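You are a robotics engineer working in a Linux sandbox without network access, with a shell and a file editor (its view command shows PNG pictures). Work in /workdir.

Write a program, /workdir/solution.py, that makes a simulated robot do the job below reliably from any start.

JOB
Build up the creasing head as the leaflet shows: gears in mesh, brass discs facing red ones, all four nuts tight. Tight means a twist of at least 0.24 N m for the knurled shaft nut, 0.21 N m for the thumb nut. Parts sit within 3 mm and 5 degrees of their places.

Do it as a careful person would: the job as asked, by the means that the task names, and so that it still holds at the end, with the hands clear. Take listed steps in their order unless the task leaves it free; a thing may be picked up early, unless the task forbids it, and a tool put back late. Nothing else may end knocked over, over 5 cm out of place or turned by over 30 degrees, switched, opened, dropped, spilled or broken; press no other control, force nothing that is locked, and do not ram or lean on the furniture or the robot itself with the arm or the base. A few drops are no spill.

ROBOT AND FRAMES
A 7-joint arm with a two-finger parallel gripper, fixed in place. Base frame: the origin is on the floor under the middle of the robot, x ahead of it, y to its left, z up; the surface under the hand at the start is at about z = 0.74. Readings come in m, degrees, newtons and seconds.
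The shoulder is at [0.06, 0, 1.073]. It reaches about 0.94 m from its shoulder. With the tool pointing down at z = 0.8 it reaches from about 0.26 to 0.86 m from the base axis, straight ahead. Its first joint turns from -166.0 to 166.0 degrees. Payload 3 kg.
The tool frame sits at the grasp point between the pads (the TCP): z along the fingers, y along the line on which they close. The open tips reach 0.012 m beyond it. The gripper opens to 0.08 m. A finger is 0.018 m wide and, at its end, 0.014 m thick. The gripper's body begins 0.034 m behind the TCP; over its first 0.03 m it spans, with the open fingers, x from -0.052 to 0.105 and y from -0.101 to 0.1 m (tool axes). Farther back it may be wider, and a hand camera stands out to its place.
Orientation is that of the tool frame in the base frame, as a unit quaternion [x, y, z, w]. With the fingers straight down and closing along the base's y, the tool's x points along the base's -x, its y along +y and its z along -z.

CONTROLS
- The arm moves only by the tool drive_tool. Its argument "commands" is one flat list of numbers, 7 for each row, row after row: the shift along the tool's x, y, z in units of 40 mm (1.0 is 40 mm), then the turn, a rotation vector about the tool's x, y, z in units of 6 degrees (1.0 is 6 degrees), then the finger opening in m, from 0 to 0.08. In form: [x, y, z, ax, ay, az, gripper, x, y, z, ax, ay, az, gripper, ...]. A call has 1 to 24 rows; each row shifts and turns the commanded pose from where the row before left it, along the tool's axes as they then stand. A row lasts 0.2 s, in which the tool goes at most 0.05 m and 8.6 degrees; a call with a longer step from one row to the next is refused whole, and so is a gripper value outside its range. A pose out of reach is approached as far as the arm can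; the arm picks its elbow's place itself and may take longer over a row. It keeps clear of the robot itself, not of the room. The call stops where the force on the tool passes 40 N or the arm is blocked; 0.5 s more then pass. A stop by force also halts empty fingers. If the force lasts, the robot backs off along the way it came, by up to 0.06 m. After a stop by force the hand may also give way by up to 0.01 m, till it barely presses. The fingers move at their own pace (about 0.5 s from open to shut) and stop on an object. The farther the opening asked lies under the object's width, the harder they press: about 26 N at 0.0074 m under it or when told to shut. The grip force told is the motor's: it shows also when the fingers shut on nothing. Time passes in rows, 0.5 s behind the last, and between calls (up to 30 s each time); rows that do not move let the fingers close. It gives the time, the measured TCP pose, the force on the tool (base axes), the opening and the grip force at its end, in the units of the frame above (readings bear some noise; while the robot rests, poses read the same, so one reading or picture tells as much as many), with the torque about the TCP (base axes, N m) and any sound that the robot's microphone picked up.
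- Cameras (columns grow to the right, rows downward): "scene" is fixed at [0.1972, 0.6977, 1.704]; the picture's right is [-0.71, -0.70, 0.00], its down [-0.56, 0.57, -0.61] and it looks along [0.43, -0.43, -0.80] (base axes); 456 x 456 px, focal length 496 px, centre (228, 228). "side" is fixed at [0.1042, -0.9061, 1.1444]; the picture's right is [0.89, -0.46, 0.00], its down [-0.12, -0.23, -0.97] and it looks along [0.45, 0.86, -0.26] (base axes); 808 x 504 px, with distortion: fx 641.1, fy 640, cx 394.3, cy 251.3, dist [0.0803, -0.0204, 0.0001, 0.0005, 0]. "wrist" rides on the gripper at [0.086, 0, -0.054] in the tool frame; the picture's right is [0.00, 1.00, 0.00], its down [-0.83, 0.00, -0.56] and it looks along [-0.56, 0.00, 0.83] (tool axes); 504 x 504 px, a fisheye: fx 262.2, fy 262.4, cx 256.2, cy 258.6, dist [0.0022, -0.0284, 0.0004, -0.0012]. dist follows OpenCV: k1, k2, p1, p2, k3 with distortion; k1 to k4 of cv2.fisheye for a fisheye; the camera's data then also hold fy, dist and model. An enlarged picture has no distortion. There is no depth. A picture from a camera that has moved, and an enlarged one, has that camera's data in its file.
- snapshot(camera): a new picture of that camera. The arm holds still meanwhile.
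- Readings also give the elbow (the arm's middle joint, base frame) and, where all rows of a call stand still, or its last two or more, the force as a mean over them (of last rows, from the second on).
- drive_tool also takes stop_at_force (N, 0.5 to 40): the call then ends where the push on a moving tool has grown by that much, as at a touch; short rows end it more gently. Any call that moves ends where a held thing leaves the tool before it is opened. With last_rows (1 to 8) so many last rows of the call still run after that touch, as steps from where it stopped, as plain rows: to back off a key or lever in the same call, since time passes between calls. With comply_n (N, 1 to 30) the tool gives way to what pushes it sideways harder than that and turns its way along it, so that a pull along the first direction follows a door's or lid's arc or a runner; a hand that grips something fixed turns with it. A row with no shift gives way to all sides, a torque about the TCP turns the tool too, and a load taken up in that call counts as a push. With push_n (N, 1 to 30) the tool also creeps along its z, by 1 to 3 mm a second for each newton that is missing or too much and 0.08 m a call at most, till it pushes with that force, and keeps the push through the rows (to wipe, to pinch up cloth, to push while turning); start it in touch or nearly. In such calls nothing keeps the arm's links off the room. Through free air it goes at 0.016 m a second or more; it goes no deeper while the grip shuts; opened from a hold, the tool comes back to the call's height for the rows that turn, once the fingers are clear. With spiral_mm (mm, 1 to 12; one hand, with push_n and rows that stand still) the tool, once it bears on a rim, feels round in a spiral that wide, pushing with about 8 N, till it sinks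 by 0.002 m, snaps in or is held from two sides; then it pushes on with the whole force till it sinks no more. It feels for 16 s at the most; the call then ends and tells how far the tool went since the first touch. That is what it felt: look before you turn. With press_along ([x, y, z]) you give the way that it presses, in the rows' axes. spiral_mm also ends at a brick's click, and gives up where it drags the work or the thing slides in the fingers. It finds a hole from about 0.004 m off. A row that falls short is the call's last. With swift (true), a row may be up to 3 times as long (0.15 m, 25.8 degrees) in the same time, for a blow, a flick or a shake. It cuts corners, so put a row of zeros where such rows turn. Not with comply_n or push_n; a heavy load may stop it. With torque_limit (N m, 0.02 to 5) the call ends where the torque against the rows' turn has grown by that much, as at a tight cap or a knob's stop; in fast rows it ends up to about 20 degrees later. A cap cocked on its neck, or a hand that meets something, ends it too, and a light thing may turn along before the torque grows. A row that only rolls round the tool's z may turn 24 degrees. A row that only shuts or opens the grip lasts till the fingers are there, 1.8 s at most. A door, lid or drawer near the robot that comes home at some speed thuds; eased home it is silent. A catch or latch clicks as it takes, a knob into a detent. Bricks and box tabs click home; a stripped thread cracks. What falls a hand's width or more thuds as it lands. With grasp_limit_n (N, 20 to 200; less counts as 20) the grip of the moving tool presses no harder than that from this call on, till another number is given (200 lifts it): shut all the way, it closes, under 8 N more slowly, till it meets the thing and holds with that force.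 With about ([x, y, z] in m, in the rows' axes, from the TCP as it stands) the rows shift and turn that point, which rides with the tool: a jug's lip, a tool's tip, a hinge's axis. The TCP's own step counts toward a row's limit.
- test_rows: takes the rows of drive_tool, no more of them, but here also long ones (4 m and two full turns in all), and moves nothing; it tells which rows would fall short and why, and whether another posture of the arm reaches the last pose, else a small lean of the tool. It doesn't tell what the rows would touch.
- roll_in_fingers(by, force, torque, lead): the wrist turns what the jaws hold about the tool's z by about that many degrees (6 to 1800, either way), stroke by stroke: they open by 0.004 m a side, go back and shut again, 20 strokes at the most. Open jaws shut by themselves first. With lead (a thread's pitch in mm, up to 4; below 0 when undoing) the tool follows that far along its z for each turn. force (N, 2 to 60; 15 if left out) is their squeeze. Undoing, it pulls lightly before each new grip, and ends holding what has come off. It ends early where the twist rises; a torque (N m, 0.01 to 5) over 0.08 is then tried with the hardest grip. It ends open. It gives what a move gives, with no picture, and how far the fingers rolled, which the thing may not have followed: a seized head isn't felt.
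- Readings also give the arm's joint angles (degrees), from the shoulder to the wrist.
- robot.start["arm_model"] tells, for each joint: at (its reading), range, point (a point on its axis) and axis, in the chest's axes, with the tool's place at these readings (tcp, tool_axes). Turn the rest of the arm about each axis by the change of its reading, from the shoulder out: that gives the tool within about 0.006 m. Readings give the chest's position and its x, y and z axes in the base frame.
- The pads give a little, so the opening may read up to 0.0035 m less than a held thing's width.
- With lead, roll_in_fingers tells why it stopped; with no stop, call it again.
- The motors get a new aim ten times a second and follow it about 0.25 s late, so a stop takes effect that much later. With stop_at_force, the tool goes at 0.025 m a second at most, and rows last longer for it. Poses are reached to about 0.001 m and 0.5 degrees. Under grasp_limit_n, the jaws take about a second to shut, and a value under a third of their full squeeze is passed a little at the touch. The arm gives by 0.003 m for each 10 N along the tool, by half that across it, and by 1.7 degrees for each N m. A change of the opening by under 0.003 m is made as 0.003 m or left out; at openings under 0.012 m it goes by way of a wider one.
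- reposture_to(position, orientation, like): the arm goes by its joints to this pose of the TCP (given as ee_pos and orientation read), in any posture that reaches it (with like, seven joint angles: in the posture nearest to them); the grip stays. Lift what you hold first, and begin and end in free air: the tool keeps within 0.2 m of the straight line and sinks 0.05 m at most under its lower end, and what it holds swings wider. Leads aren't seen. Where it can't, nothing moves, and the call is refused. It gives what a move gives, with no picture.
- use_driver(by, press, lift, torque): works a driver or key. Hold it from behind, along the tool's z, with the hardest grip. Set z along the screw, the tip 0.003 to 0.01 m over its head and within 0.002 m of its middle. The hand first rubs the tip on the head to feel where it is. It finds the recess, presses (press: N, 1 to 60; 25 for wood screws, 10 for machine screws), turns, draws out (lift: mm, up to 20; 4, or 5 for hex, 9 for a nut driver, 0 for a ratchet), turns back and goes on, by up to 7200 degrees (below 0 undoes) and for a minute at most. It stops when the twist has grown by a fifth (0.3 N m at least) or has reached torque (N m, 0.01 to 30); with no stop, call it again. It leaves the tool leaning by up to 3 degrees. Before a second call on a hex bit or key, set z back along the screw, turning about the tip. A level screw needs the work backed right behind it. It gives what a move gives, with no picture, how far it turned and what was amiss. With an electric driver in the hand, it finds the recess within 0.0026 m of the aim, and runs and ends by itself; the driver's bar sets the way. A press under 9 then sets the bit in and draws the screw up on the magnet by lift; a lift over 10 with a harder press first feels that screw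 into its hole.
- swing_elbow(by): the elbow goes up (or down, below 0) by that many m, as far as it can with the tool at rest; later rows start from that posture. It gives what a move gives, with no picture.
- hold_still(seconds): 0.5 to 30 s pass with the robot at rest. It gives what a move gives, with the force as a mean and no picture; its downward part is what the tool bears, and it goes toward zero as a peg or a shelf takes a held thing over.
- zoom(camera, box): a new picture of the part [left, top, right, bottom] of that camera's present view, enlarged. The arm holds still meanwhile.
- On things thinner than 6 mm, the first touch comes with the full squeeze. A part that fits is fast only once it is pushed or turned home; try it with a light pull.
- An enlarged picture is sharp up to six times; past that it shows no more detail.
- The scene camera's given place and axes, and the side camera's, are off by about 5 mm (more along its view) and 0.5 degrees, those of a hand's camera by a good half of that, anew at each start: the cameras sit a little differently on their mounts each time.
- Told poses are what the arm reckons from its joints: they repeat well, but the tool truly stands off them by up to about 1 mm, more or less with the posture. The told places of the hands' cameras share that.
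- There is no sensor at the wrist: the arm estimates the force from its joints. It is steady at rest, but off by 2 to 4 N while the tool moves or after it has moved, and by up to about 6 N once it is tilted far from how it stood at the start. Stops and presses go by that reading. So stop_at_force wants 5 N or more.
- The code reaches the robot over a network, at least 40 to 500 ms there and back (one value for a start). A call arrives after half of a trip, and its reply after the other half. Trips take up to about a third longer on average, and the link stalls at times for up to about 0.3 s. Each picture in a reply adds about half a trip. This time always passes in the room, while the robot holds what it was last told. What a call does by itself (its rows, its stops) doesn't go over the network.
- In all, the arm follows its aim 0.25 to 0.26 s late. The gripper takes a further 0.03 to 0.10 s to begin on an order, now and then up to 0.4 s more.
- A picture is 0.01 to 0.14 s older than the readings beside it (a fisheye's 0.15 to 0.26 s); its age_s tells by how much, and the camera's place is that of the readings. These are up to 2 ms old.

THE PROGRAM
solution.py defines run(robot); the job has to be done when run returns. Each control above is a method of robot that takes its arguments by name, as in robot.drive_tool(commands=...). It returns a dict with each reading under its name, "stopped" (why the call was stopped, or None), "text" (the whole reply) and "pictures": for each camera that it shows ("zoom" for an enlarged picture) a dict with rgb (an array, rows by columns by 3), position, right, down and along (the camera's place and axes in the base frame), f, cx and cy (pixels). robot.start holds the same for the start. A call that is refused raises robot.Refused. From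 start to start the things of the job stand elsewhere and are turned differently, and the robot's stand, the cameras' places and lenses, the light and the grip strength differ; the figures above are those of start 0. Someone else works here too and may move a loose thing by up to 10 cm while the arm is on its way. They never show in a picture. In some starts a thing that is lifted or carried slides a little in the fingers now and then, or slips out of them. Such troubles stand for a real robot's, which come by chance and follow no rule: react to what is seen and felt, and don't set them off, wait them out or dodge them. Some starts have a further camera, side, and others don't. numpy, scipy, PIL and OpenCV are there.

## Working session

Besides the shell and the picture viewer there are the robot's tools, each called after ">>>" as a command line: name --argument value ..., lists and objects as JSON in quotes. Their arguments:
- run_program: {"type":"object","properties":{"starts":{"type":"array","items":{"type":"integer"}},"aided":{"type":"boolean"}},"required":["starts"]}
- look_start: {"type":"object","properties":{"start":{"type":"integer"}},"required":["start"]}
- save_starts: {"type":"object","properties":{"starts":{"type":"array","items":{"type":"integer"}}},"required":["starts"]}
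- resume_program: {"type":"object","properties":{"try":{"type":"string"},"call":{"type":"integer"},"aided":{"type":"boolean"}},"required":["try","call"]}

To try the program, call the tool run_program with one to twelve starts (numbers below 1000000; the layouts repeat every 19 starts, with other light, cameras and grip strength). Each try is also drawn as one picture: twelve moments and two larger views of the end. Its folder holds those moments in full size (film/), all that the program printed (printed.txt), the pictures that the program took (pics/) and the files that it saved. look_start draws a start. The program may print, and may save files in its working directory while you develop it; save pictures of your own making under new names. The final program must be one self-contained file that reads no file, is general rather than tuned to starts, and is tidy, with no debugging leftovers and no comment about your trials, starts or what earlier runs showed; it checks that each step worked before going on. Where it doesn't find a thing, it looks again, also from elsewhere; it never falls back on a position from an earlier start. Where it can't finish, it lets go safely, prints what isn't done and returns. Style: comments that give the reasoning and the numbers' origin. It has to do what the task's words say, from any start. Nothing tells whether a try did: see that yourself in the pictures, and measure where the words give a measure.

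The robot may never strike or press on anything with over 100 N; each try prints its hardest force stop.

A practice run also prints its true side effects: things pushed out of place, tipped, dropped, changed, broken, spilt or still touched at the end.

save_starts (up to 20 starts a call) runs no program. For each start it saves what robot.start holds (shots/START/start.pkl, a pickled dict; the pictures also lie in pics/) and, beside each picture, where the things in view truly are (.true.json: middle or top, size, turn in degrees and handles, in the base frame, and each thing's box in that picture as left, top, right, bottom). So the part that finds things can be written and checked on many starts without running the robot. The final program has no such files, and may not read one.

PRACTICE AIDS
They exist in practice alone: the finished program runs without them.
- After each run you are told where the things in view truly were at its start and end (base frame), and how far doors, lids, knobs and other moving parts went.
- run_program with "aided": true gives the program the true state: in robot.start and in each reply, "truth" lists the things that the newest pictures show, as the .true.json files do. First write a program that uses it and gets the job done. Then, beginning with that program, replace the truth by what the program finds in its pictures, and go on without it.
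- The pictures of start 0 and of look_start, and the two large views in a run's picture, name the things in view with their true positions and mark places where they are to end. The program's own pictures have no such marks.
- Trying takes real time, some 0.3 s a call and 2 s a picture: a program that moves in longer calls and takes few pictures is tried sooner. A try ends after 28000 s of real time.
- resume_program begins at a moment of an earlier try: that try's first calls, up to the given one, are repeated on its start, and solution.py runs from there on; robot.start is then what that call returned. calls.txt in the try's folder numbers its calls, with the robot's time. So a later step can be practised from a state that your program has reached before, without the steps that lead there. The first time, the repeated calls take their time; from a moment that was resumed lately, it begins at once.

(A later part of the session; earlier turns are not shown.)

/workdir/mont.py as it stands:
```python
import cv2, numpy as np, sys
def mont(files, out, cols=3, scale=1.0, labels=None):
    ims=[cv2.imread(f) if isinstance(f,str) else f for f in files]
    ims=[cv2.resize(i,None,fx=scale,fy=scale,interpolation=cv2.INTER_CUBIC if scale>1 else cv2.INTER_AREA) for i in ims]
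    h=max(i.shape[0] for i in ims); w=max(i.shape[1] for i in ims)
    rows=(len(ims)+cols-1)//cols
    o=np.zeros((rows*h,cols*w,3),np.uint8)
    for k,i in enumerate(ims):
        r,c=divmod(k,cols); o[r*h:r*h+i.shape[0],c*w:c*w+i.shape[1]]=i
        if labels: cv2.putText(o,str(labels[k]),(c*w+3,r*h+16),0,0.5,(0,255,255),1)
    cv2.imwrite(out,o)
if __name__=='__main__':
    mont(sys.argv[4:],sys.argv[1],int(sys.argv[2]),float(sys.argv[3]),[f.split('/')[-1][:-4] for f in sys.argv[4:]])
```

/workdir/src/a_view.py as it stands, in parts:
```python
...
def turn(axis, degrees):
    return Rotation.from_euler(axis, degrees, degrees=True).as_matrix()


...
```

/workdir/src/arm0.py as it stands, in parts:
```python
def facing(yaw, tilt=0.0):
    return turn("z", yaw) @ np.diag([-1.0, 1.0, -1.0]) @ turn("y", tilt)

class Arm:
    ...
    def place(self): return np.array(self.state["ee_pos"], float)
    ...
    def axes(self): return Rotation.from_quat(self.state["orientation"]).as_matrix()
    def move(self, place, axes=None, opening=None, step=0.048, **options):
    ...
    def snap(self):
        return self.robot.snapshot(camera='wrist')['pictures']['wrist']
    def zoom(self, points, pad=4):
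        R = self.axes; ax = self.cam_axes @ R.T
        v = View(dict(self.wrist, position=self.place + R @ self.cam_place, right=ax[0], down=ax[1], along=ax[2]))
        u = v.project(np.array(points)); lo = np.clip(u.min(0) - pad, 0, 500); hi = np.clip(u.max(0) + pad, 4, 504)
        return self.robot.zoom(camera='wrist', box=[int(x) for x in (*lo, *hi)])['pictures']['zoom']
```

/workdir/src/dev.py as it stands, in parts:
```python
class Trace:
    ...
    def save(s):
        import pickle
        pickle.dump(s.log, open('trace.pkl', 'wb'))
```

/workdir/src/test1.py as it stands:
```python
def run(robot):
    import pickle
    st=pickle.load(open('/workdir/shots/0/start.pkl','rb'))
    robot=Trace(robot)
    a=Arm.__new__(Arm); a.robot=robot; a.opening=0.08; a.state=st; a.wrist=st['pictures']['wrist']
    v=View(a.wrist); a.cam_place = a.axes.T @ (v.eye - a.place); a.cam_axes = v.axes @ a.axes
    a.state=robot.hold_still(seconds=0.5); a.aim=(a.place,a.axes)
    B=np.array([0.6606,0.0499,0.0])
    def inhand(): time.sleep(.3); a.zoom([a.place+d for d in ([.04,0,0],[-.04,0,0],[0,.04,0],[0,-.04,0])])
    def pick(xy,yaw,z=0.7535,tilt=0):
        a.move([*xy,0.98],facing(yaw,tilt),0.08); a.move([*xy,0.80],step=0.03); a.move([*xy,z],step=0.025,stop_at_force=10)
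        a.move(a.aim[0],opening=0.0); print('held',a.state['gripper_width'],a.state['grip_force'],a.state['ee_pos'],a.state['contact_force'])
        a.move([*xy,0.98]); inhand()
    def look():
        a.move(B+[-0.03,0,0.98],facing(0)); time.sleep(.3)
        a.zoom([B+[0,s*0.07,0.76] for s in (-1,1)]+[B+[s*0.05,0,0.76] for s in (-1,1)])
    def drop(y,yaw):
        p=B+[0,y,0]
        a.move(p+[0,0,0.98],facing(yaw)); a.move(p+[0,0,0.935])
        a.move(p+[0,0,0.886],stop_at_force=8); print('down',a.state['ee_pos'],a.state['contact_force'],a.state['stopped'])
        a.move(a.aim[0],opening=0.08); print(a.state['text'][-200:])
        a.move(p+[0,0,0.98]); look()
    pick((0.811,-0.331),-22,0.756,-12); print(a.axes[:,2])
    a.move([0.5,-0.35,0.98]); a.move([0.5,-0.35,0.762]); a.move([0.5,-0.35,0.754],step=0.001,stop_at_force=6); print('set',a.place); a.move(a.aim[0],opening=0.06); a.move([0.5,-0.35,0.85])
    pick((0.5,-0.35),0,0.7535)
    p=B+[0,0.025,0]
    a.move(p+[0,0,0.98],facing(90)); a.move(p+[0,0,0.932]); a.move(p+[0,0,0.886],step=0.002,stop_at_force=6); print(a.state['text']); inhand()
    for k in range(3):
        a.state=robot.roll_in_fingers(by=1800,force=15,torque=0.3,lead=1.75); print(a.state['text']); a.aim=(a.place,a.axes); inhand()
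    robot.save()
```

>>> resume_program --try "runs/009_start0" --call 54

```text
start 0: the program ran to its end; ended at 245 s after 28 calls; force stops 2, the hardest at 54 N; side effects: none; picture: runs/010_start0/film.png
truly, at the start (base frame, m): drive gear middle [0.447, 0.356, 0.746], turned 47.0 degrees; short blue spacer middle [0.628, -0.256, 0.746], turned -30.0 degrees; brass creasing disc middle [0.493, 0.491, 0.747], turned -161.0 degrees; long yellow spacer middle [0.598, -0.153, 0.754], turned -48.0 degrees; brass creasing disc middle [0.633, 0.392, 0.747], turned -79.0 degrees; medium green spacer middle [0.56, -0.229, 0.75], turned -115.0 degrees; brass creasing disc middle [0.645, 0.288, 0.747], turned 107.0 degrees; drive gear middle [0.584, 0.173, 0.746], turned 38.0 degrees; short blue spacer middle [0.793, -0.018, 0.746], turned -140.0 degrees; red grooved disc middle [0.737, 0.089, 0.747], turned -109.0 degrees; long yellow spacer middle [0.685, -0.099, 0.754], turned 12.0 degrees; red grooved disc middle [0.873, 0.054, 0.747], turned -152.0 degrees; medium green spacer middle [0.734, 0.386, 0.75], turned -113.0 degrees; red grooved disc middle [0.843, -0.097, 0.747], turned 29.0 degrees; bridge bar middle [0.471, 0.045, 0.746], turned -4.0 degrees; knurled shaft nut middle [0.81, -0.331, 0.747], turned 18.0 degrees
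truly, at the end (base frame, m): drive gear middle [0.66, 0.075, 0.766], turned 88.0 degrees; short blue spacer middle [0.66, 0.075, 0.778], turned 54.0 degrees; brass creasing disc middle [0.493, 0.491, 0.747], turned -161.0 degrees; long yellow spacer middle [0.598, -0.153, 0.754], turned -48.0 degrees; brass creasing disc middle [0.633, 0.392, 0.747], turned -79.0 degrees; medium green spacer middle [0.56, -0.229, 0.75], turned -115.0 degrees; brass creasing disc middle [0.645, 0.288, 0.747], turned 107.0 degrees; drive gear middle [0.66, 0.025, 0.766], turned 121.0 degrees; short blue spacer middle [0.793, -0.018, 0.746], turned -140.0 degrees; red grooved disc middle [0.737, 0.089, 0.747], turned -109.0 degrees; long yellow spacer middle [0.685, -0.099, 0.754], turned 12.0 degrees; red grooved disc middle [0.873, 0.054, 0.747], turned -152.0 degrees; medium green spacer middle [0.734, 0.386, 0.75], turned -113.0 degrees; red grooved disc middle [0.843, -0.097, 0.747], turned 29.0 degrees; bridge bar middle [0.471, 0.045, 0.746], turned -4.0 degrees; knurled shaft nut middle [0.66, 0.075, 0.889], turned -44.0 degrees
held 0.033 26.2 [0.8103, -0.3315, 0.7564] [1.0, -0.7, 0.8]
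[ 0.19098557 -0.08013716 -0.97831618]
set [ 0.499  -0.3499  0.7559]
held 0.033 25.7 [0.4985, -0.3493, 0.7541] [-0.8, -1.6, 1.1]
clock: 130.2
ee_pos: [0.6603, 0.0747, 0.8988]
orientation: [-0.705, 0.709, -0.001, 0.002]
contact_force: [0.6, -3.2, 1.4]
torque: [0.44, -0.11, 0.04]
gripper_width: 0.0326
grip_force: 26.1
joint angles: [2.1, 22.5, 5.2, 115.2, -2.9, 42.2, -80.8]
elbow: [0.256, 0.0149, 1.3331]
joints allow a turn about the tool's z of: [240.0, -160.0]
chest position: [0.0002, -0.0, 1.0729]
chest axes: [[1.0, 0.0, 0.0], [0.0, 1.0, 0.0], [0.0, 0.0, 1.0]]
stops so far: 2, the hardest at 79 N
stopped in row 20: the force on the tool changed by as much as was asked; the commanded pose now lies on the row's line, as far along as the tool got
clock: 201.3
ee_pos: [0.6608, 0.0758, 0.8815]
orientation: [0.861, 0.508, 0.001, 0.002]
contact_force: [-1.8, -2.8, -0.3]
mean force: [-1.41, -2.62, -0.61]
torque: [0.33, -0.26, 0.12]
gripper_width: 0.08
grip_force: 0.1
joint angles: [34.6, 27.5, -28.4, 114.7, 18.9, 42.2, 113.6]
elbow: [0.2551, 0.087, 1.3201]
chest position: [0.0002, -0.0, 1.0729]
chest axes: [[1.0, 0.0, 0.0], [0.0, 1.0, 0.0], [0.0, 0.0, 1.0]]
stops so far: 2, the hardest at 79 N
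fingers rolled: 400.0
strokes: 4
clock: 209.6
ee_pos: [0.6608, 0.0752, 0.8813]
orientation: [0.159, 0.987, 0.0, 0.003]
contact_force: [0.3, -3.0, -0.8]
torque: [0.34, -0.11, -0.07]
gripper_width: 0.0515
grip_force: 0.0
joint angles: [17.3, 24.7, -10.4, 115.3, 6.5, 40.3, 21.2]
elbow: [0.261, 0.0471, 1.326]
chest position: [0.0003, -0.0, 1.0729]
chest axes: [[1.0, 0.0, -0.0001], [0.0, 1.0, 0.0], [0.0001, 0.0, 1.0]]
stops so far: 3, the hardest at 79 N
stopped: the force on the tool passed its limit at 40 N (the readings are from after the stop); the commanded pose is now the measured one
fingers rolled: 0.0
strokes: 0
clock: 244.3
ee_pos: [0.6484, 0.0752, 0.9095]
orientation: [0.017, 1.0, 0.0, -0.005]
contact_force: [-5.8, -0.9, 2.9]
torque: [0.28, -0.25, -0.29]
gripper_width: 0.0798
grip_force: 0.1
joint angles: [16.7, 20.3, -9.7, 117.0, 5.0, 43.8, 5.8]
elbow: [0.2421, 0.0401, 1.341]
chest position: [-0.0, -0.0, 1.0729]
chest axes: [[1.0, 0.0, 0.0002], [0.0, 1.0, 0.0], [-0.0002, 0.0, 1.0]]
stops so far: 4, the hardest at 79 N
stopped: the force on the tool passed its limit at 54 N (the readings are from after the stop); the commanded pose is now the measured one
fingers rolled: 110.0
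strokes: 2
```

```bash
cd /workdir && python3 mont.py v/a.png 3 0.9 $(ls runs/010_start0/pics/*.png | grep -v 000_); tail -12 runs/010_start0/calls.txt; ls runs/010_start0/film
```

```text
71 121.0 s drive_tool
72 121.5 s zoom
73 124.6 s drive_tool
74 125.5 s drive_tool
75 130.2 s drive_tool
76 130.7 s zoom
77 201.3 s roll_in_fingers
78 201.8 s zoom
79 209.6 s roll_in_fingers
80 210.1 s zoom
81 244.3 s roll_in_fingers
82 244.9 s zoom
00_64s.png
01_70s.png
02_76s.png
03_87s.png
04_95s.png
05_100s.png
06_106s.png
07_112s.png
08_119s.png
09_201s.png
10_244s.png
11_245s.png
```

View /workdir/v/a.png

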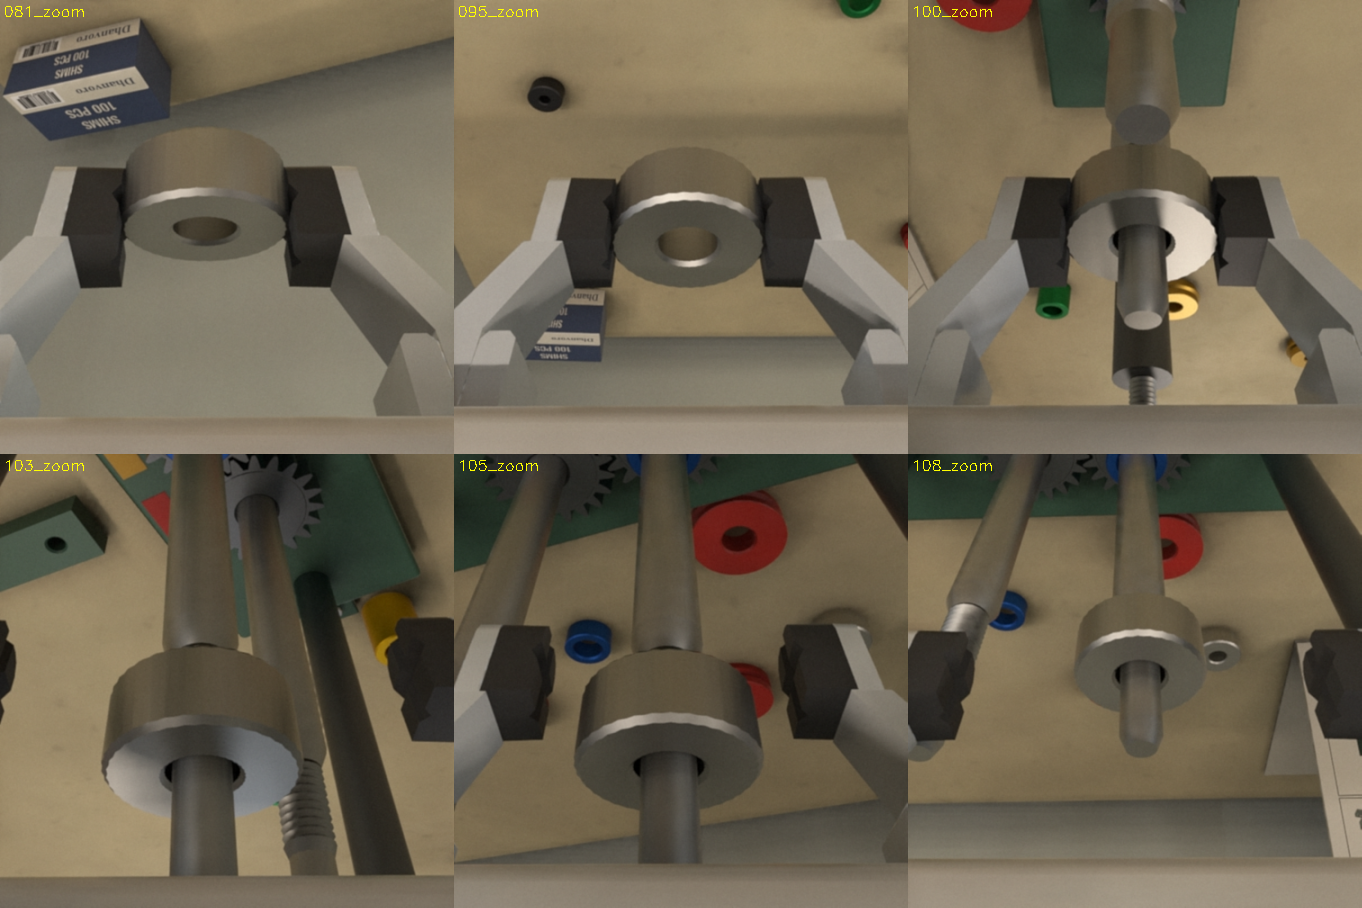

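```bash
cd /workdir && python3 - <<'EOF'
s=open('src/test1.py').read()
i=s.index("    pick((0.811")
s=s[:i]+'''    def nut():
        return [(t['centre'][2],t['yaw'],t['tilt']) for t in a.state.get('truth',[]) if 'knurled' in t['name']]
    def roll(deg,opening,**kw):
        n=int(np.ceil(abs(deg)/24))
        a.state=robot.drive_tool(commands=[0,0,0,0,0,deg/n/6,opening]*n,**kw)
        a.aim=(a.aim[0],a.axes if a.state['stopped'] else a.aim[1]@turn('z',deg))
    inhand()
    p=B+[0,0.025,0]; z=a.place[2]-0.001
    a.move(p+[0,0,z],facing(90),opening=0.0)
    print(a.state['contact_force'],nut())
    roll(60,0.0,torque_limit=0.3); print(a.state['contact_force'],a.state['torque'],nut(),a.state['stopped'])
    for k in range(26):
        a.move(a.aim[0],opening=0.044); 
        roll(-120,0.044); z=max(z-0.00058,0.888); a.move(p+[0,0,z],facing(150)); a.move(a.aim[0],opening=0.0); t0=a.state['torque'][2]
        roll(120,0.0,torque_limit=0.35); s=a.state
        print(k,s['clock'],s['ee_pos'],s['contact_force'],t0,s['torque'],s['gripper_width'],nut(),s['stopped'],[ (k,v) for k,v in s.items() if 'sound' in k or 'hear' in k])
        if s['stopped']: print(s['text']); break
    inhand()
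    robot.save()
'''
open('src/test1.py','w').write(s)
EOF
cat src/a_view.py src/arm0.py src/dev.py src/test1.py > solution.py
```

```text
(no output)
```

>>> resume_program --try "runs/010_start0" --call 75 --aided true

```text
start 0: the program ran to its end; ended at 261 s after 95 calls; force stops 0; side effects: ch nut l is still touched; picture: runs/011_start0/film.png
truly, at the start (base frame, m): drive gear middle [0.447, 0.356, 0.746], turned 47.0 degrees; short blue spacer middle [0.628, -0.256, 0.746], turned -30.0 degrees; brass creasing disc middle [0.493, 0.491, 0.747], turned -161.0 degrees; long yellow spacer middle [0.598, -0.153, 0.754], turned -48.0 degrees; brass creasing disc middle [0.633, 0.392, 0.747], turned -79.0 degrees; medium green spacer middle [0.56, -0.229, 0.75], turned -115.0 degrees; brass creasing disc middle [0.645, 0.288, 0.747], turned 107.0 degrees; drive gear middle [0.584, 0.173, 0.746], turned 38.0 degrees; short blue spacer middle [0.793, -0.018, 0.746], turned -140.0 degrees; red grooved disc middle [0.737, 0.089, 0.747], turned -109.0 degrees; long yellow spacer middle [0.685, -0.099, 0.754], turned 12.0 degrees; red grooved disc middle [0.873, 0.054, 0.747], turned -152.0 degrees; medium green spacer middle [0.734, 0.386, 0.75], turned -113.0 degrees; red grooved disc middle [0.843, -0.097, 0.747], turned 29.0 degrees; bridge bar middle [0.471, 0.045, 0.746], turned -4.0 degrees; knurled shaft nut middle [0.81, -0.331, 0.747], turned 18.0 degrees
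truly, at the end (base frame, m): drive gear middle [0.66, 0.075, 0.766], turned 88.0 degrees; short blue spacer middle [0.66, 0.075, 0.778], turned 54.0 degrees; brass creasing disc middle [0.493, 0.491, 0.747], turned -161.0 degrees; long yellow spacer middle [0.598, -0.153, 0.754], turned -48.0 degrees; brass creasing disc middle [0.633, 0.392, 0.747], turned -79.0 degrees; medium green spacer middle [0.56, -0.229, 0.75], turned -115.0 degrees; brass creasing disc middle [0.645, 0.288, 0.747], turned 107.0 degrees; drive gear middle [0.66, 0.025, 0.766], turned 121.0 degrees; short blue spacer middle [0.793, -0.018, 0.746], turned -140.0 degrees; red grooved disc middle [0.737, 0.089, 0.747], turned -109.0 degrees; long yellow spacer middle [0.685, -0.099, 0.754], turned 12.0 degrees; red grooved disc middle [0.873, 0.054, 0.747], turned -152.0 degrees; medium green spacer middle [0.734, 0.386, 0.75], turned -113.0 degrees; red grooved disc middle [0.843, -0.097, 0.747], turned 29.0 degrees; bridge bar middle [0.471, 0.045, 0.746], turned -4.0 degrees; knurled shaft nut middle [0.66, 0.075, 0.881], turned 118.0 degrees
.02 [0.3, -0.28, 0.16] 0.0333 [(0.89, 173.0, 0)] None []
2 155.5 [0.6606, 0.0756, 0.897] [2.8, 0.3, -0.1] 0.06 [0.27, -0.25, -0.08] 0.0333 [(0.889, 53.0, 0)] None []
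3 163.0 [0.6608, 0.0755, 0.8964] [2.7, 1.3, 1.6] -0.04 [0.37, -0.33, 0.14] 0.0333 [(0.889, -67.0, 0)] None []
4 170.6 [0.6604, 0.0753, 0.8956] [3.8, 0.9, -0.2] 0.01 [0.2, -0.22, 0.01] 0.0333 [(0.888, 172.0, 0)] None []
5 177.7 [0.6608, 0.0756, 0.8951] [2.5, 0.9, -0.3] 0.18 [0.3, -0.41, 0.07] 0.0333 [(0.887, 52.0, 0)] None []
6 184.7 [0.6604, 0.0752, 0.8948] [3.3, 0.9, 0.0] 0.08 [0.44, -0.13, -0.02] 0.0333 [(0.887, -68.0, 0)] None []
7 191.3 [0.6603, 0.0754, 0.8945] [3.4, 0.0, 0.6] 0.19 [0.24, -0.19, 0.0] 0.0331 [(0.886, 171.0, 0)] None []
8 198.1 [0.6606, 0.0755, 0.8939] [4.5, -1.2, 1.3] 0.01 [0.5, -0.05, -0.12] 0.0331 [(0.886, 51.0, 0)] None []
9 205.2 [0.6612, 0.0757, 0.8924] [6.3, 0.8, 0.0] 0.06 [0.47, -0.1, 0.06] 0.0331 [(0.885, -70.0, 0)] None []
10 212.3 [0.6603, 0.0753, 0.8921] [4.0, -0.4, 0.9] 0.02 [0.29, -0.27, 0.09] 0.033 [(0.885, 169.0, 0)] None []
11 219.2 [0.6604, 0.075, 0.8912] [1.6, 0.2, -0.4] 0.06 [0.48, -0.34, 0.13] 0.033 [(0.884, 48.0, 0)] None []
12 226.6 [0.6604, 0.0752, 0.8913] [1.3, 1.2, 1.0] 0.12 [0.34, -0.32, -0.1] 0.0326 [(0.883, -73.0, 0)] None []
13 233.7 [0.6603, 0.0752, 0.8901] [2.5, 2.2, 1.6] 0.11 [0.22, -0.31, 0.09] 0.0326 [(0.883, 166.0, 0)] None []
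14 241.1 [0.6605, 0.0756, 0.8894] [3.3, 0.1, 2.3] -0.06 [0.2, -0.2, 0.08] 0.0326 [(0.882, 46.0, 0)] None []
15 247.7 [0.6608, 0.0755, 0.8889] [3.3, -1.2, -0.1] 0.11 [0.38, -0.17, 0.11] 0.0326 [(0.882, -75.0, 0)] None []
16 254.3 [0.6611, 0.0754, 0.8884] [3.6, -1.5, 0.0] 0.15 [0.45, -0.2, 0.16] 0.0326 [(0.881, 166.0, 0)] None []
17 260.6 [0.6602, 0.0751, 0.8884] [2.7, -2.6, 0.6] 0.08 [0.34, -0.17, 0.12] 0.0334 [(0.881, 118.0, 0)] stopped in row 4: the torque grew by the amount asked; the commanded pose is now the measured one []
clock: 260.6
ee_pos: [0.6602, 0.0751, 0.8884]
orientation: [0.741, -0.672, -0.002, -0.001]
contact_force: [2.7, -2.6, 0.6]
torque: [0.34, -0.17, 0.12]
gripper_width: 0.0334
grip_force: 26.1
joint angles: [-8.6, 24.5, 16.3, 115.0, -9.7, 41.8, -82.1]
elbow: [0.2639, -0.0082, 1.3281]
joints allow a turn about the tool's z of: [240.0, -150.0]
chest position: [0.0003, -0.0, 1.0729]
chest axes: [[1.0, 0.0001, -0.0001], [-0.0001, 1.0, 0.0001], [0.0001, -0.0001, 1.0]]
stops so far: 2, the hardest at 79 N
stopped in row 4: the torque grew by the amount asked; the commanded pose is now the measured one
```

```bash
cd /workdir && tail -3 runs/011_start0/calls.txt; python3 - <<'EOF'
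s=open('src/test1.py').read()
i=s.index("    inhand()\n    p=B")
s=s[:i]+'''    a.opening=0.0
    inhand()
    for k in range(30):
        roll(2 if k<20 else 5,0.0); s=a.state
        tq=[s['torque'][2]]+[robot.drive_tool(commands=[0]*7)['torque'][2] for _ in range(2)]
        print(k,round(np.degrees(np.arctan2(-a.axes[1,0],-a.axes[0,0])),1),tq,s['gripper_width'],nut(),s['stopped'],[l for l in s['text'].split('\\n') if 'sound' in l or 'hear' in l or 'crack' in l])
    a.move(a.aim[0],opening=0.045); print(nut())
    robot.save()
'''
s=s.replace("a.state=robot.hold_still(seconds=0.5)","a.state=robot.start")
open('src/test1.py','w').write(s)
EOF
cat src/a_view.py src/arm0.py src/dev.py src/test1.py > solution.py
```

```text
168 259.2 s drive_tool
169 260.6 s drive_tool
170 261.1 s zoom
```

>>> resume_program --try "runs/011_start0" --call 169 --aided true

```text
start 0: the program ran to its end; ended at 345 s after 92 calls; force stops 0; side effects: none; picture: runs/012_start0/film.png
truly, at the start (base frame, m): drive gear middle [0.447, 0.356, 0.746], turned 47.0 degrees; short blue spacer middle [0.628, -0.256, 0.746], turned -30.0 degrees; brass creasing disc middle [0.493, 0.491, 0.747], turned -161.0 degrees; long yellow spacer middle [0.598, -0.153, 0.754], turned -48.0 degrees; brass creasing disc middle [0.633, 0.392, 0.747], turned -79.0 degrees; medium green spacer middle [0.56, -0.229, 0.75], turned -115.0 degrees; brass creasing disc middle [0.645, 0.288, 0.747], turned 107.0 degrees; drive gear middle [0.584, 0.173, 0.746], turned 38.0 degrees; short blue spacer middle [0.793, -0.018, 0.746], turned -140.0 degrees; red grooved disc middle [0.737, 0.089, 0.747], turned -109.0 degrees; long yellow spacer middle [0.685, -0.099, 0.754],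 turned 12.0 degrees; red grooved disc middle [0.873, 0.054, 0.747], turned -152.0 degrees; medium green spacer middle [0.734, 0.386, 0.75], turned -113.0 degrees; red grooved disc middle [0.843, -0.097, 0.747], turned 29.0 degrees; bridge bar middle [0.471, 0.045, 0.746], turned -4.0 degrees; knurled shaft nut middle [0.81, -0.331, 0.747], turned 18.0 degrees
truly, at the end (base frame, m): drive gear middle [0.66, 0.075, 0.766], turned 88.0 degrees; short blue spacer middle [0.66, 0.075, 0.778], turned 54.0 degrees; brass creasing disc middle [0.493, 0.491, 0.747], turned -161.0 degrees; long yellow spacer middle [0.598, -0.153, 0.754], turned -48.0 degrees; brass creasing disc middle [0.633, 0.392, 0.747], turned -79.0 degrees; medium green spacer middle [0.56, -0.229, 0.75], turned -115.0 degrees; brass creasing disc middle [0.645, 0.288, 0.747], turned 107.0 degrees; drive gear middle [0.66, 0.025, 0.766], turned 121.0 degrees; short blue spacer middle [0.793, -0.018, 0.746], turned -140.0 degrees; red grooved disc middle [0.737, 0.089, 0.747], turned -109.0 degrees; long yellow spacer middle [0.685, -0.099, 0.754], turned 12.0 degrees; red grooved disc middle [0.873, 0.054, 0.747], turned -152.0 degrees; medium green spacer middle [0.734, 0.386, 0.75], turned -113.0 degrees; red grooved disc middle [0.843, -0.097, 0.747], turned 29.0 degrees; bridge bar middle [0.471, 0.045, 0.746], turned -4.0 degrees; knurled shaft nut middle [0.66, 0.075, 0.881], turned 113.0 degrees
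0 94.1 [0.44, 0.44, 0.4] 0.0334 [(0.881, 117.0, 0)] None []
1 91.9 [0.44, 0.4, 0.45] 0.0334 [(0.881, 115.0, 0)] None []
2 90.2 [0.4, 0.38, 0.39] 0.0334 [(0.881, 115.0, 0)] None []
3 88.1 [0.39, 0.39, 0.39] 0.0336 [(0.881, 115.0, 0)] None []
4 86.1 [0.32, 0.32, 0.29] 0.0336 [(0.881, 115.0, 0)] None []
5 83.8 [0.28, 0.29, 0.29] 0.0336 [(0.881, 115.0, 0)] None []
6 81.8 [0.3, 0.27, 0.28] 0.0336 [(0.881, 115.0, 0)] None []
7 79.9 [0.24, 0.23, 0.23] 0.0334 [(0.881, 115.0, 0)] None []
8 77.7 [0.17, 0.17, 0.17] 0.0334 [(0.881, 115.0, 0)] None []
9 75.6 [0.24, 0.23, 0.24] 0.0333 [(0.881, 115.0, 0)] None []
10 73.5 [0.23, 0.2, 0.2] 0.033 [(0.881, 115.0, 0)] None []
11 71.7 [0.23, 0.22, 0.22] 0.0328 [(0.881, 115.0, 0)] None []
12 70.0 [0.46, 0.44, 0.41] 0.0326 [(0.881, 114.0, 0)] None []
13 68.2 [0.49, 0.51, 0.48] 0.0326 [(0.881, 113.0, 0)] None []
14 66.3 [0.6, 0.55, 0.58] 0.0328 [(0.881, 113.0, 0)] None []
15 64.4 [0.56, 0.51, 0.54] 0.033 [(0.881, 113.0, 0)] None []
16 62.2 [0.42, 0.38, 0.4] 0.0333 [(0.881, 113.0, 0)] None []
17 60.3 [0.32, 0.28, 0.27] 0.0334 [(0.881, 113.0, 0)] None []
18 58.2 [0.33, 0.32, 0.27] 0.0334 [(0.881, 113.0, 0)] None []
19 56.3 [0.32, 0.32, 0.32] 0.0336 [(0.881, 113.0, 0)] None []
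20 50.9 [0.25, 0.24, 0.2] 0.0336 [(0.881, 113.0, 0)] None []
21 45.4 [0.08, 0.06, 0.06] 0.0334 [(0.881, 113.0, 0)] None []
22 40.7 [0.05, 0.06, 0.06] 0.033 [(0.881, 113.0, 0)] None []
23 36.2 [0.41, 0.4, 0.38] 0.0328 [(0.881, 113.0, 0)] None []
24 30.9 [0.28, 0.28, 0.28] 0.0334 [(0.881, 113.0, 0)] None []
25 25.7 [0.25, 0.21, 0.2] 0.0338 [(0.881, 113.0, 0)] None []
26 20.8 [0.2, 0.17, 0.14] 0.0338 [(0.881, 113.0, 0)] None []
27 17.2 [0.96, 0.79, 0.89] 0.0334 [(0.881, 113.0, 0)] None []
28 13.9 [1.83, 1.89, 1.72] 0.0331 [(0.881, 113.0, 0)] None []
29 10.5 [2.56, 2.61, 2.44] 0.0326 [(0.881, 113.0, 0)] None []
[(0.881, 113.0, 0)]
```

```bash
cd /workdir && python3 - <<'EOF'
s=open('src/test1.py').read()
i=s.index("    a.opening=0.0\n    inhand()")
s=s[:i]+'''    a.move(a.aim[0],opening=0.05); a.move(a.aim[0]+[0,0,0.09])
    pick((0.4715,0.045),-4,0.7535); a.snap()
    a.move(B+[0,0,0.98],facing(90)); a.move(B+[0,0,0.945]); time.sleep(.3); a.snap(); inhand()
    a.zoom([B+[0,-0.092+s*0.02,0.932] for s in (-1,1)]+[B+[s*0.02,-0.092,0.932] for s in (-1,1)])
    a.move(B+[0,0,0.905],step=0.002,stop_at_force=7); print(a.state['text']); a.snap()
    a.move(a.aim[0],opening=0.05); a.move(B+[0,0,0.98])
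    pick((0.6565,-0.4575),-35,0.7535)
    p=B+[0,-0.092,0]
    a.move(p+[0,0,0.98],facing(90)); a.move(p+[0,0,0.945]); inhand(); a.move(p+[0,0,0.925],step=0.001,stop_at_force=6); print(a.state['text']); inhand()
    robot.save()
'''
open('src/test1.py','w').write(s)
EOF
cat src/a_view.py src/arm0.py src/dev.py src/test1.py > solution.py
```

```text
(no output)
```

>>> resume_program --try "runs/011_start0" --call 169 --aided true

```text
start 0: the program ran to its end; ended at 307 s after 29 calls; force stops 0; side effects: ch knob r is still touched; picture: runs/013_start0/film.png
truly, at the start (base frame, m): drive gear middle [0.447, 0.356, 0.746], turned 47.0 degrees; short blue spacer middle [0.628, -0.256, 0.746], turned -30.0 degrees; brass creasing disc middle [0.493, 0.491, 0.747], turned -161.0 degrees; long yellow spacer middle [0.598, -0.153, 0.754], turned -48.0 degrees; brass creasing disc middle [0.633, 0.392, 0.747], turned -79.0 degrees; medium green spacer middle [0.56, -0.229, 0.75], turned -115.0 degrees; brass creasing disc middle [0.645, 0.288, 0.747], turned 107.0 degrees; drive gear middle [0.584, 0.173, 0.746], turned 38.0 degrees; short blue spacer middle [0.793, -0.018, 0.746], turned -140.0 degrees; red grooved disc middle [0.737, 0.089, 0.747], turned -109.0 degrees; long yellow spacer middle [0.685, -0.099, 0.754], turned 12.0 degrees; red grooved disc middle [0.873, 0.054, 0.747], turned -152.0 degrees; medium green spacer middle [0.734, 0.386, 0.75], turned -113.0 degrees; red grooved disc middle [0.843, -0.097, 0.747], turned 29.0 degrees; bridge bar middle [0.471, 0.045, 0.746], turned -4.0 degrees; knurled shaft nut middle [0.81, -0.331, 0.747], turned 18.0 degrees
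truly, at the end (base frame, m): drive gear middle [0.66, 0.075, 0.766], turned 88.0 degrees; short blue spacer middle [0.66, 0.075, 0.778], turned 54.0 degrees; brass creasing disc middle [0.493, 0.491, 0.747], turned -161.0 degrees; long yellow spacer middle [0.598, -0.153, 0.754], turned -48.0 degrees; brass creasing disc middle [0.633, 0.392, 0.747], turned -79.0 degrees; medium green spacer middle [0.56, -0.229, 0.75], turned -115.0 degrees; brass creasing disc middle [0.645, 0.288, 0.747], turned 107.0 degrees; drive gear middle [0.66, 0.025, 0.766], turned 121.0 degrees; short blue spacer middle [0.793, -0.018, 0.746], turned -140.0 degrees; red grooved disc middle [0.737, 0.089, 0.747], turned -109.0 degrees; long yellow spacer middle [0.685, -0.099, 0.754], turned 12.0 degrees; red grooved disc middle [0.873, 0.054, 0.747], turned -152.0 degrees; medium green spacer middle [0.734, 0.386, 0.75], turned -113.0 degrees; red grooved disc middle [0.843, -0.097, 0.747], turned 29.0 degrees; bridge bar middle [0.66, 0.05, 0.905], turned 90.0 degrees; knurled shaft nut middle [0.66, 0.075, 0.881], turned 118.0 degrees
held 0.0298 26.0 [0.4714, 0.0461, 0.7531] [-0.7, -3.9, 4.5]
clock: 285.0
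ee_pos: [0.6605, 0.0507, 0.9121]
orientation: [-0.705, 0.71, -0.001, 0.001]
contact_force: [-0.9, -1.5, 0.8]
torque: [0.06, -0.06, 0.04]
gripper_width: 0.0298
grip_force: 25.9
joint angles: [-10.1, 21.5, 15.5, 115.5, -8.2, 43.9, -79.3]
elbow: [0.251, -0.012, 1.338]
joints allow a turn about the tool's z of: [210.0, -160.0]
chest position: [0.0002, -0.0, 1.0729]
chest axes: [[1.0, 0.0, 0.0], [0.0, 1.0, 0.0], [0.0, 0.0, 1.0]]
stops so far: 2, the hardest at 79 N
stopped in row 19: the force on the tool changed by as much as was asked; the commanded pose now lies on the row's line, as far along as the tool got
held 0.0267 26.0 [0.6584, -0.4572, 0.7536] [0.0, -1.5, 1.2]
clock: 306.7
ee_pos: [0.6613, -0.0419, 0.9461]
orientation: [-0.706, 0.708, -0.001, 0.001]
contact_force: [-0.4, -1.2, 1.3]
torque: [0.19, -0.21, 0.03]
gripper_width: 0.0264
grip_force: 25.6
joint angles: [-17.0, 18.1, 13.7, 114.4, -5.7, 48.0, -90.1]
elbow: [0.2331, -0.032, 1.3481]
joints allow a turn about the tool's z of: [220.0, -150.0]
chest position: [0.0002, -0.0, 1.0729]
chest axes: [[1.0, 0.0, 0.0], [0.0, 1.0, 0.0], [0.0, 0.0, 1.0]]
stops so far: 2, the hardest at 79 N
stopped in row 5: the force on the tool changed by as much as was asked; the commanded pose now lies on the row's line, as far along as the tool got
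```

```bash
cd /workdir && python3 mont.py v/a.png 3 0.95 $(ls runs/013_start0/pics/*.png | grep -v 000_); tail -8 runs/013_start0/calls.txt; tail -6 runs/013_start0/trace.txt | cut -c1-200
```

```text
191 297.1 s drive_tool
192 298.9 s drive_tool
193 299.4 s zoom
194 303.3 s drive_tool
195 304.4 s drive_tool
196 304.9 s zoom
197 306.7 s drive_tool
198 307.2 s zoom
24 [63] zoom {'camera': 'wrist', 'box': [175, 298, 360, 403]}
25 [70] drive_tool {'commands': 15} 303.3 [0.6611, -0.0417, 0.98] [-0.707, 0.708, 0.004, 0.0] [-0.6, -1.9, 0.7] [0.09, -0.23, -0.06] 0.0262 26.3 [-17.4, 15.4, 14.2, 112.7, -4.3, 52.7, -91.0] None {'st
26 [72] drive_tool {'commands': 1} 304.4 [0.6612, -0.0419, 0.946] [-0.706, 0.708, -0.001, 0.0] [-1.4, -1.3, 3.9] [0.21, -0.23, 0.02] 0.0264 26.0 [-17.0, 18.1, 13.7, 114.5, -5.7, 48.0, -90.0] None {'st
27 [74] zoom {'camera': 'wrist', 'box': [151, 281, 361, 410]}
28 [78] drive_tool {'commands': 20, 'stop_at_force': 6} 306.7 [0.6613, -0.0419, 0.9461] [-0.706, 0.708, -0.001, 0.001] [-0.4, -1.2, 1.3] [0.19, -0.21, 0.03] 0.0264 25.6 [-17.0, 18.1, 13.7, 114.4, -5.7
29 [80] zoom {'camera': 'wrist', 'box': [151, 281, 361, 410]}
```

View /workdir/v/a.png

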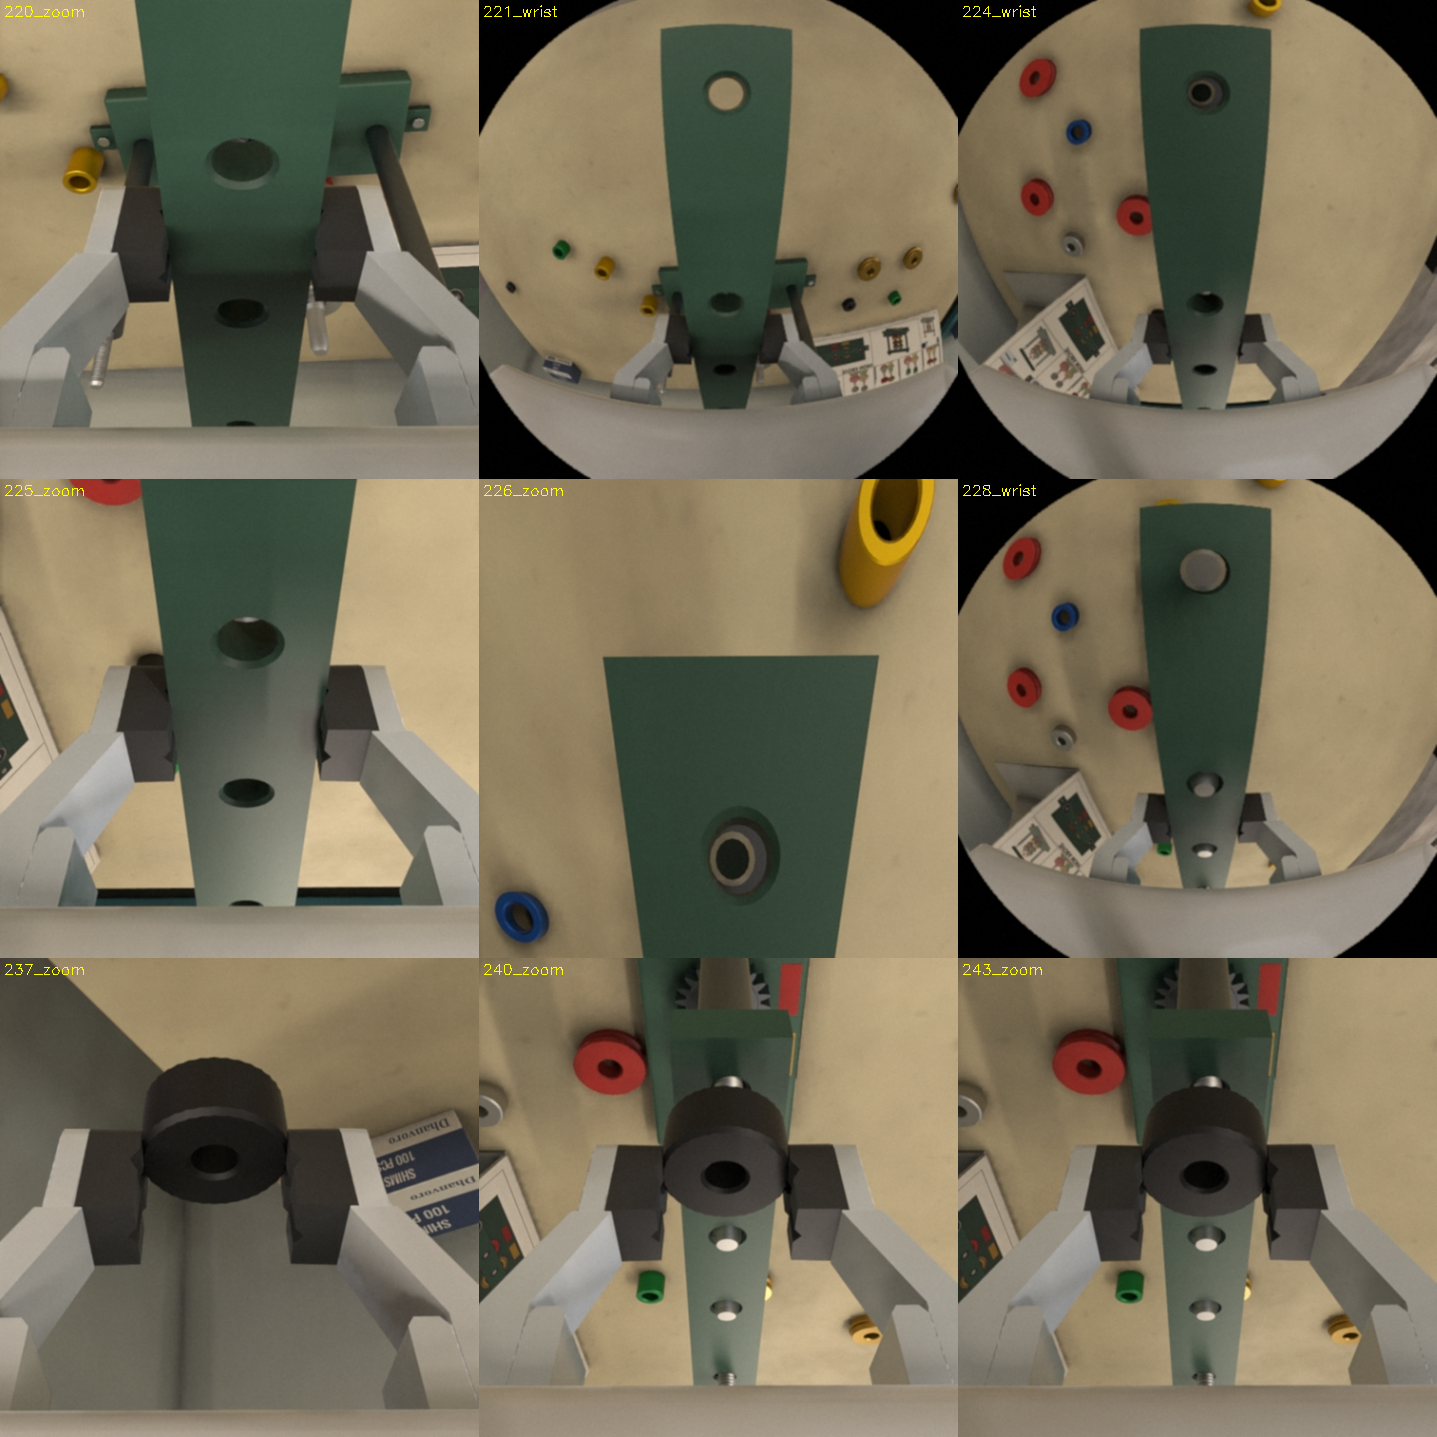

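```bash
cd /workdir && cat > src/test2.py <<'EOF'
def run(robot):
    robot=Trace(robot); a=Arm(robot)
    B=np.array([0.6606,0.0499,0.0])
    def z(p,r):
        time.sleep(.3); a.zoom([np.array(p)+d for d in np.vstack([np.eye(3),-np.eye(3)])*r])
    a.move(B+[-0.10,-0.06,1.0],facing(0))
    a.move(B+[-0.10,-0.06,0.93],facing(0,-10)); z(B+[0,-0.092,0.915],0.028); z(B+[0,-0.025,0.89],0.032);  z(B+[0,-0.025,0.76],0.05)
    a.move(B+[-0.10,-0.06,1.0],facing(0))
    a.move(B+[0,0,1.0],facing(90)); z(B+[0,-0.092,0.925],0.022); z(B+[0,-0.025,0.90],0.025); z(B+[0,0.025,0.90],0.025)
    a.move(B+[0,0,1.0],facing(180)); z(B+[0,-0.092,0.925],0.025); z(B+[0,-0.025,0.90],0.025)
    a.move([0.5,-0.35,1.0],facing(0)); a.move([0.5,-0.35,0.76]); 
    for k in range(14):
        a.move([0.5,-0.35,0.755-0.0005*k]); s=a.state; p=a.snap() if k in (0,13) else None
        print(round(0.755-0.0005*k,4),s['ee_pos'],s['contact_force'],p and p['position'])
    a.move([0.5,-0.35,0.8])
    robot.save()
EOF
cat src/a_view.py src/arm0.py src/dev.py src/test2.py > solution.py
```

```text
(no output)
```

>>> run_program --starts '[0]' --aided true

```text
start 0: the program ran to its end; ended at 36 s after 32 calls; force stops 0; side effects: none; picture: runs/014_start0/film.png
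truly, at the start (base frame, m): drive gear middle [0.447, 0.356, 0.746], turned 47.0 degrees; short blue spacer middle [0.628, -0.256, 0.746], turned -30.0 degrees; brass creasing disc middle [0.493, 0.491, 0.747], turned -161.0 degrees; long yellow spacer middle [0.598, -0.153, 0.754], turned -48.0 degrees; brass creasing disc middle [0.633, 0.392, 0.747], turned -79.0 degrees; medium green spacer middle [0.56, -0.229, 0.75], turned -115.0 degrees; brass creasing disc middle [0.645, 0.288, 0.747], turned 107.0 degrees; drive gear middle [0.584, 0.173, 0.746], turned 38.0 degrees; short blue spacer middle [0.793, -0.018, 0.746], turned -140.0 degrees; red grooved disc middle [0.737, 0.089, 0.747], turned -109.0 degrees; long yellow spacer middle [0.685, -0.099, 0.754], turned 12.0 degrees; red grooved disc middle [0.873, 0.054, 0.747], turned -152.0 degrees; medium green spacer middle [0.734, 0.386, 0.75], turned -113.0 degrees; red grooved disc middle [0.843, -0.097, 0.747], turned 29.0 degrees; bridge bar middle [0.471, 0.045, 0.746], turned -4.0 degrees; knurled shaft nut middle [0.81, -0.331, 0.747], turned 18.0 degrees
truly, at the end (base frame, m): drive gear middle [0.447, 0.356, 0.746], turned 47.0 degrees; short blue spacer middle [0.628, -0.256, 0.746], turned -30.0 degrees; brass creasing disc middle [0.493, 0.491, 0.747], turned -161.0 degrees; long yellow spacer middle [0.598, -0.153, 0.754], turned -48.0 degrees; brass creasing disc middle [0.633, 0.392, 0.747], turned -79.0 degrees; medium green spacer middle [0.56, -0.229, 0.75], turned -115.0 degrees; brass creasing disc middle [0.645, 0.288, 0.747], turned 107.0 degrees; drive gear middle [0.584, 0.173, 0.746], turned 38.0 degrees; short blue spacer middle [0.793, -0.018, 0.746], turned -140.0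 degrees; red grooved disc middle [0.737, 0.089, 0.747], turned -109.0 degrees; long yellow spacer middle [0.685, -0.099, 0.754], turned 12.0 degrees; red grooved disc middle [0.873, 0.054, 0.747], turned -152.0 degrees; medium green spacer middle [0.734, 0.386, 0.75], turned -113.0 degrees; red grooved disc middle [0.843, -0.097, 0.747], turned 29.0 degrees; bridge bar middle [0.471, 0.045, 0.746], turned -4.0 degrees; knurled shaft nut middle [0.81, -0.331, 0.747], turned 18.0 degrees
0.755 [0.4999, -0.3502, 0.7547] [0.0, -0.8, 1.5] [ 0.4144 -0.35    0.8091]
0.7545 [0.5, -0.3502, 0.755] [0.0, -0.6, 1.5] None
0.754 [0.4998, -0.3503, 0.7537] [-0.1, -0.5, 2.4] None
0.7535 [0.4999, -0.3503, 0.7539] [-0.1, -0.6, 2.4] None
0.753 [0.4999, -0.3504, 0.7533] [0.4, -0.6, 3.6] None
0.7525 [0.5, -0.3505, 0.7533] [0.0, -0.5, 4.7] None
0.752 [0.5001, -0.3504, 0.7533] [0.9, -1.0, 4.8] None
0.7515 [0.5001, -0.3504, 0.7533] [-0.8, 0.0, 7.7] None
0.751 [0.5001, -0.3504, 0.7533] [-0.8, 0.1, 7.8] None
0.7505 [0.5001, -0.3504, 0.7533] [-1.8, 0.7, 10.3] None
0.75 [0.5001, -0.3504, 0.7533] [-1.6, 0.4, 10.0] None
0.7495 [0.5001, -0.3504, 0.7533] [-2.3, 1.3, 12.6] None
0.749 [0.5001, -0.3504, 0.7533] [-2.2, 1.1, 12.4] None
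0.7485 [0.5001, -0.3504, 0.7533] [-3.1, 1.9, 14.8] [ 0.4146 -0.3501  0.8072]
```

```bash
cd /workdir && python3 mont.py v/a.png 4 0.75 $(ls runs/014_start0/pics/*zoom.png | grep -v 000_)
```

```text
(no output)
```

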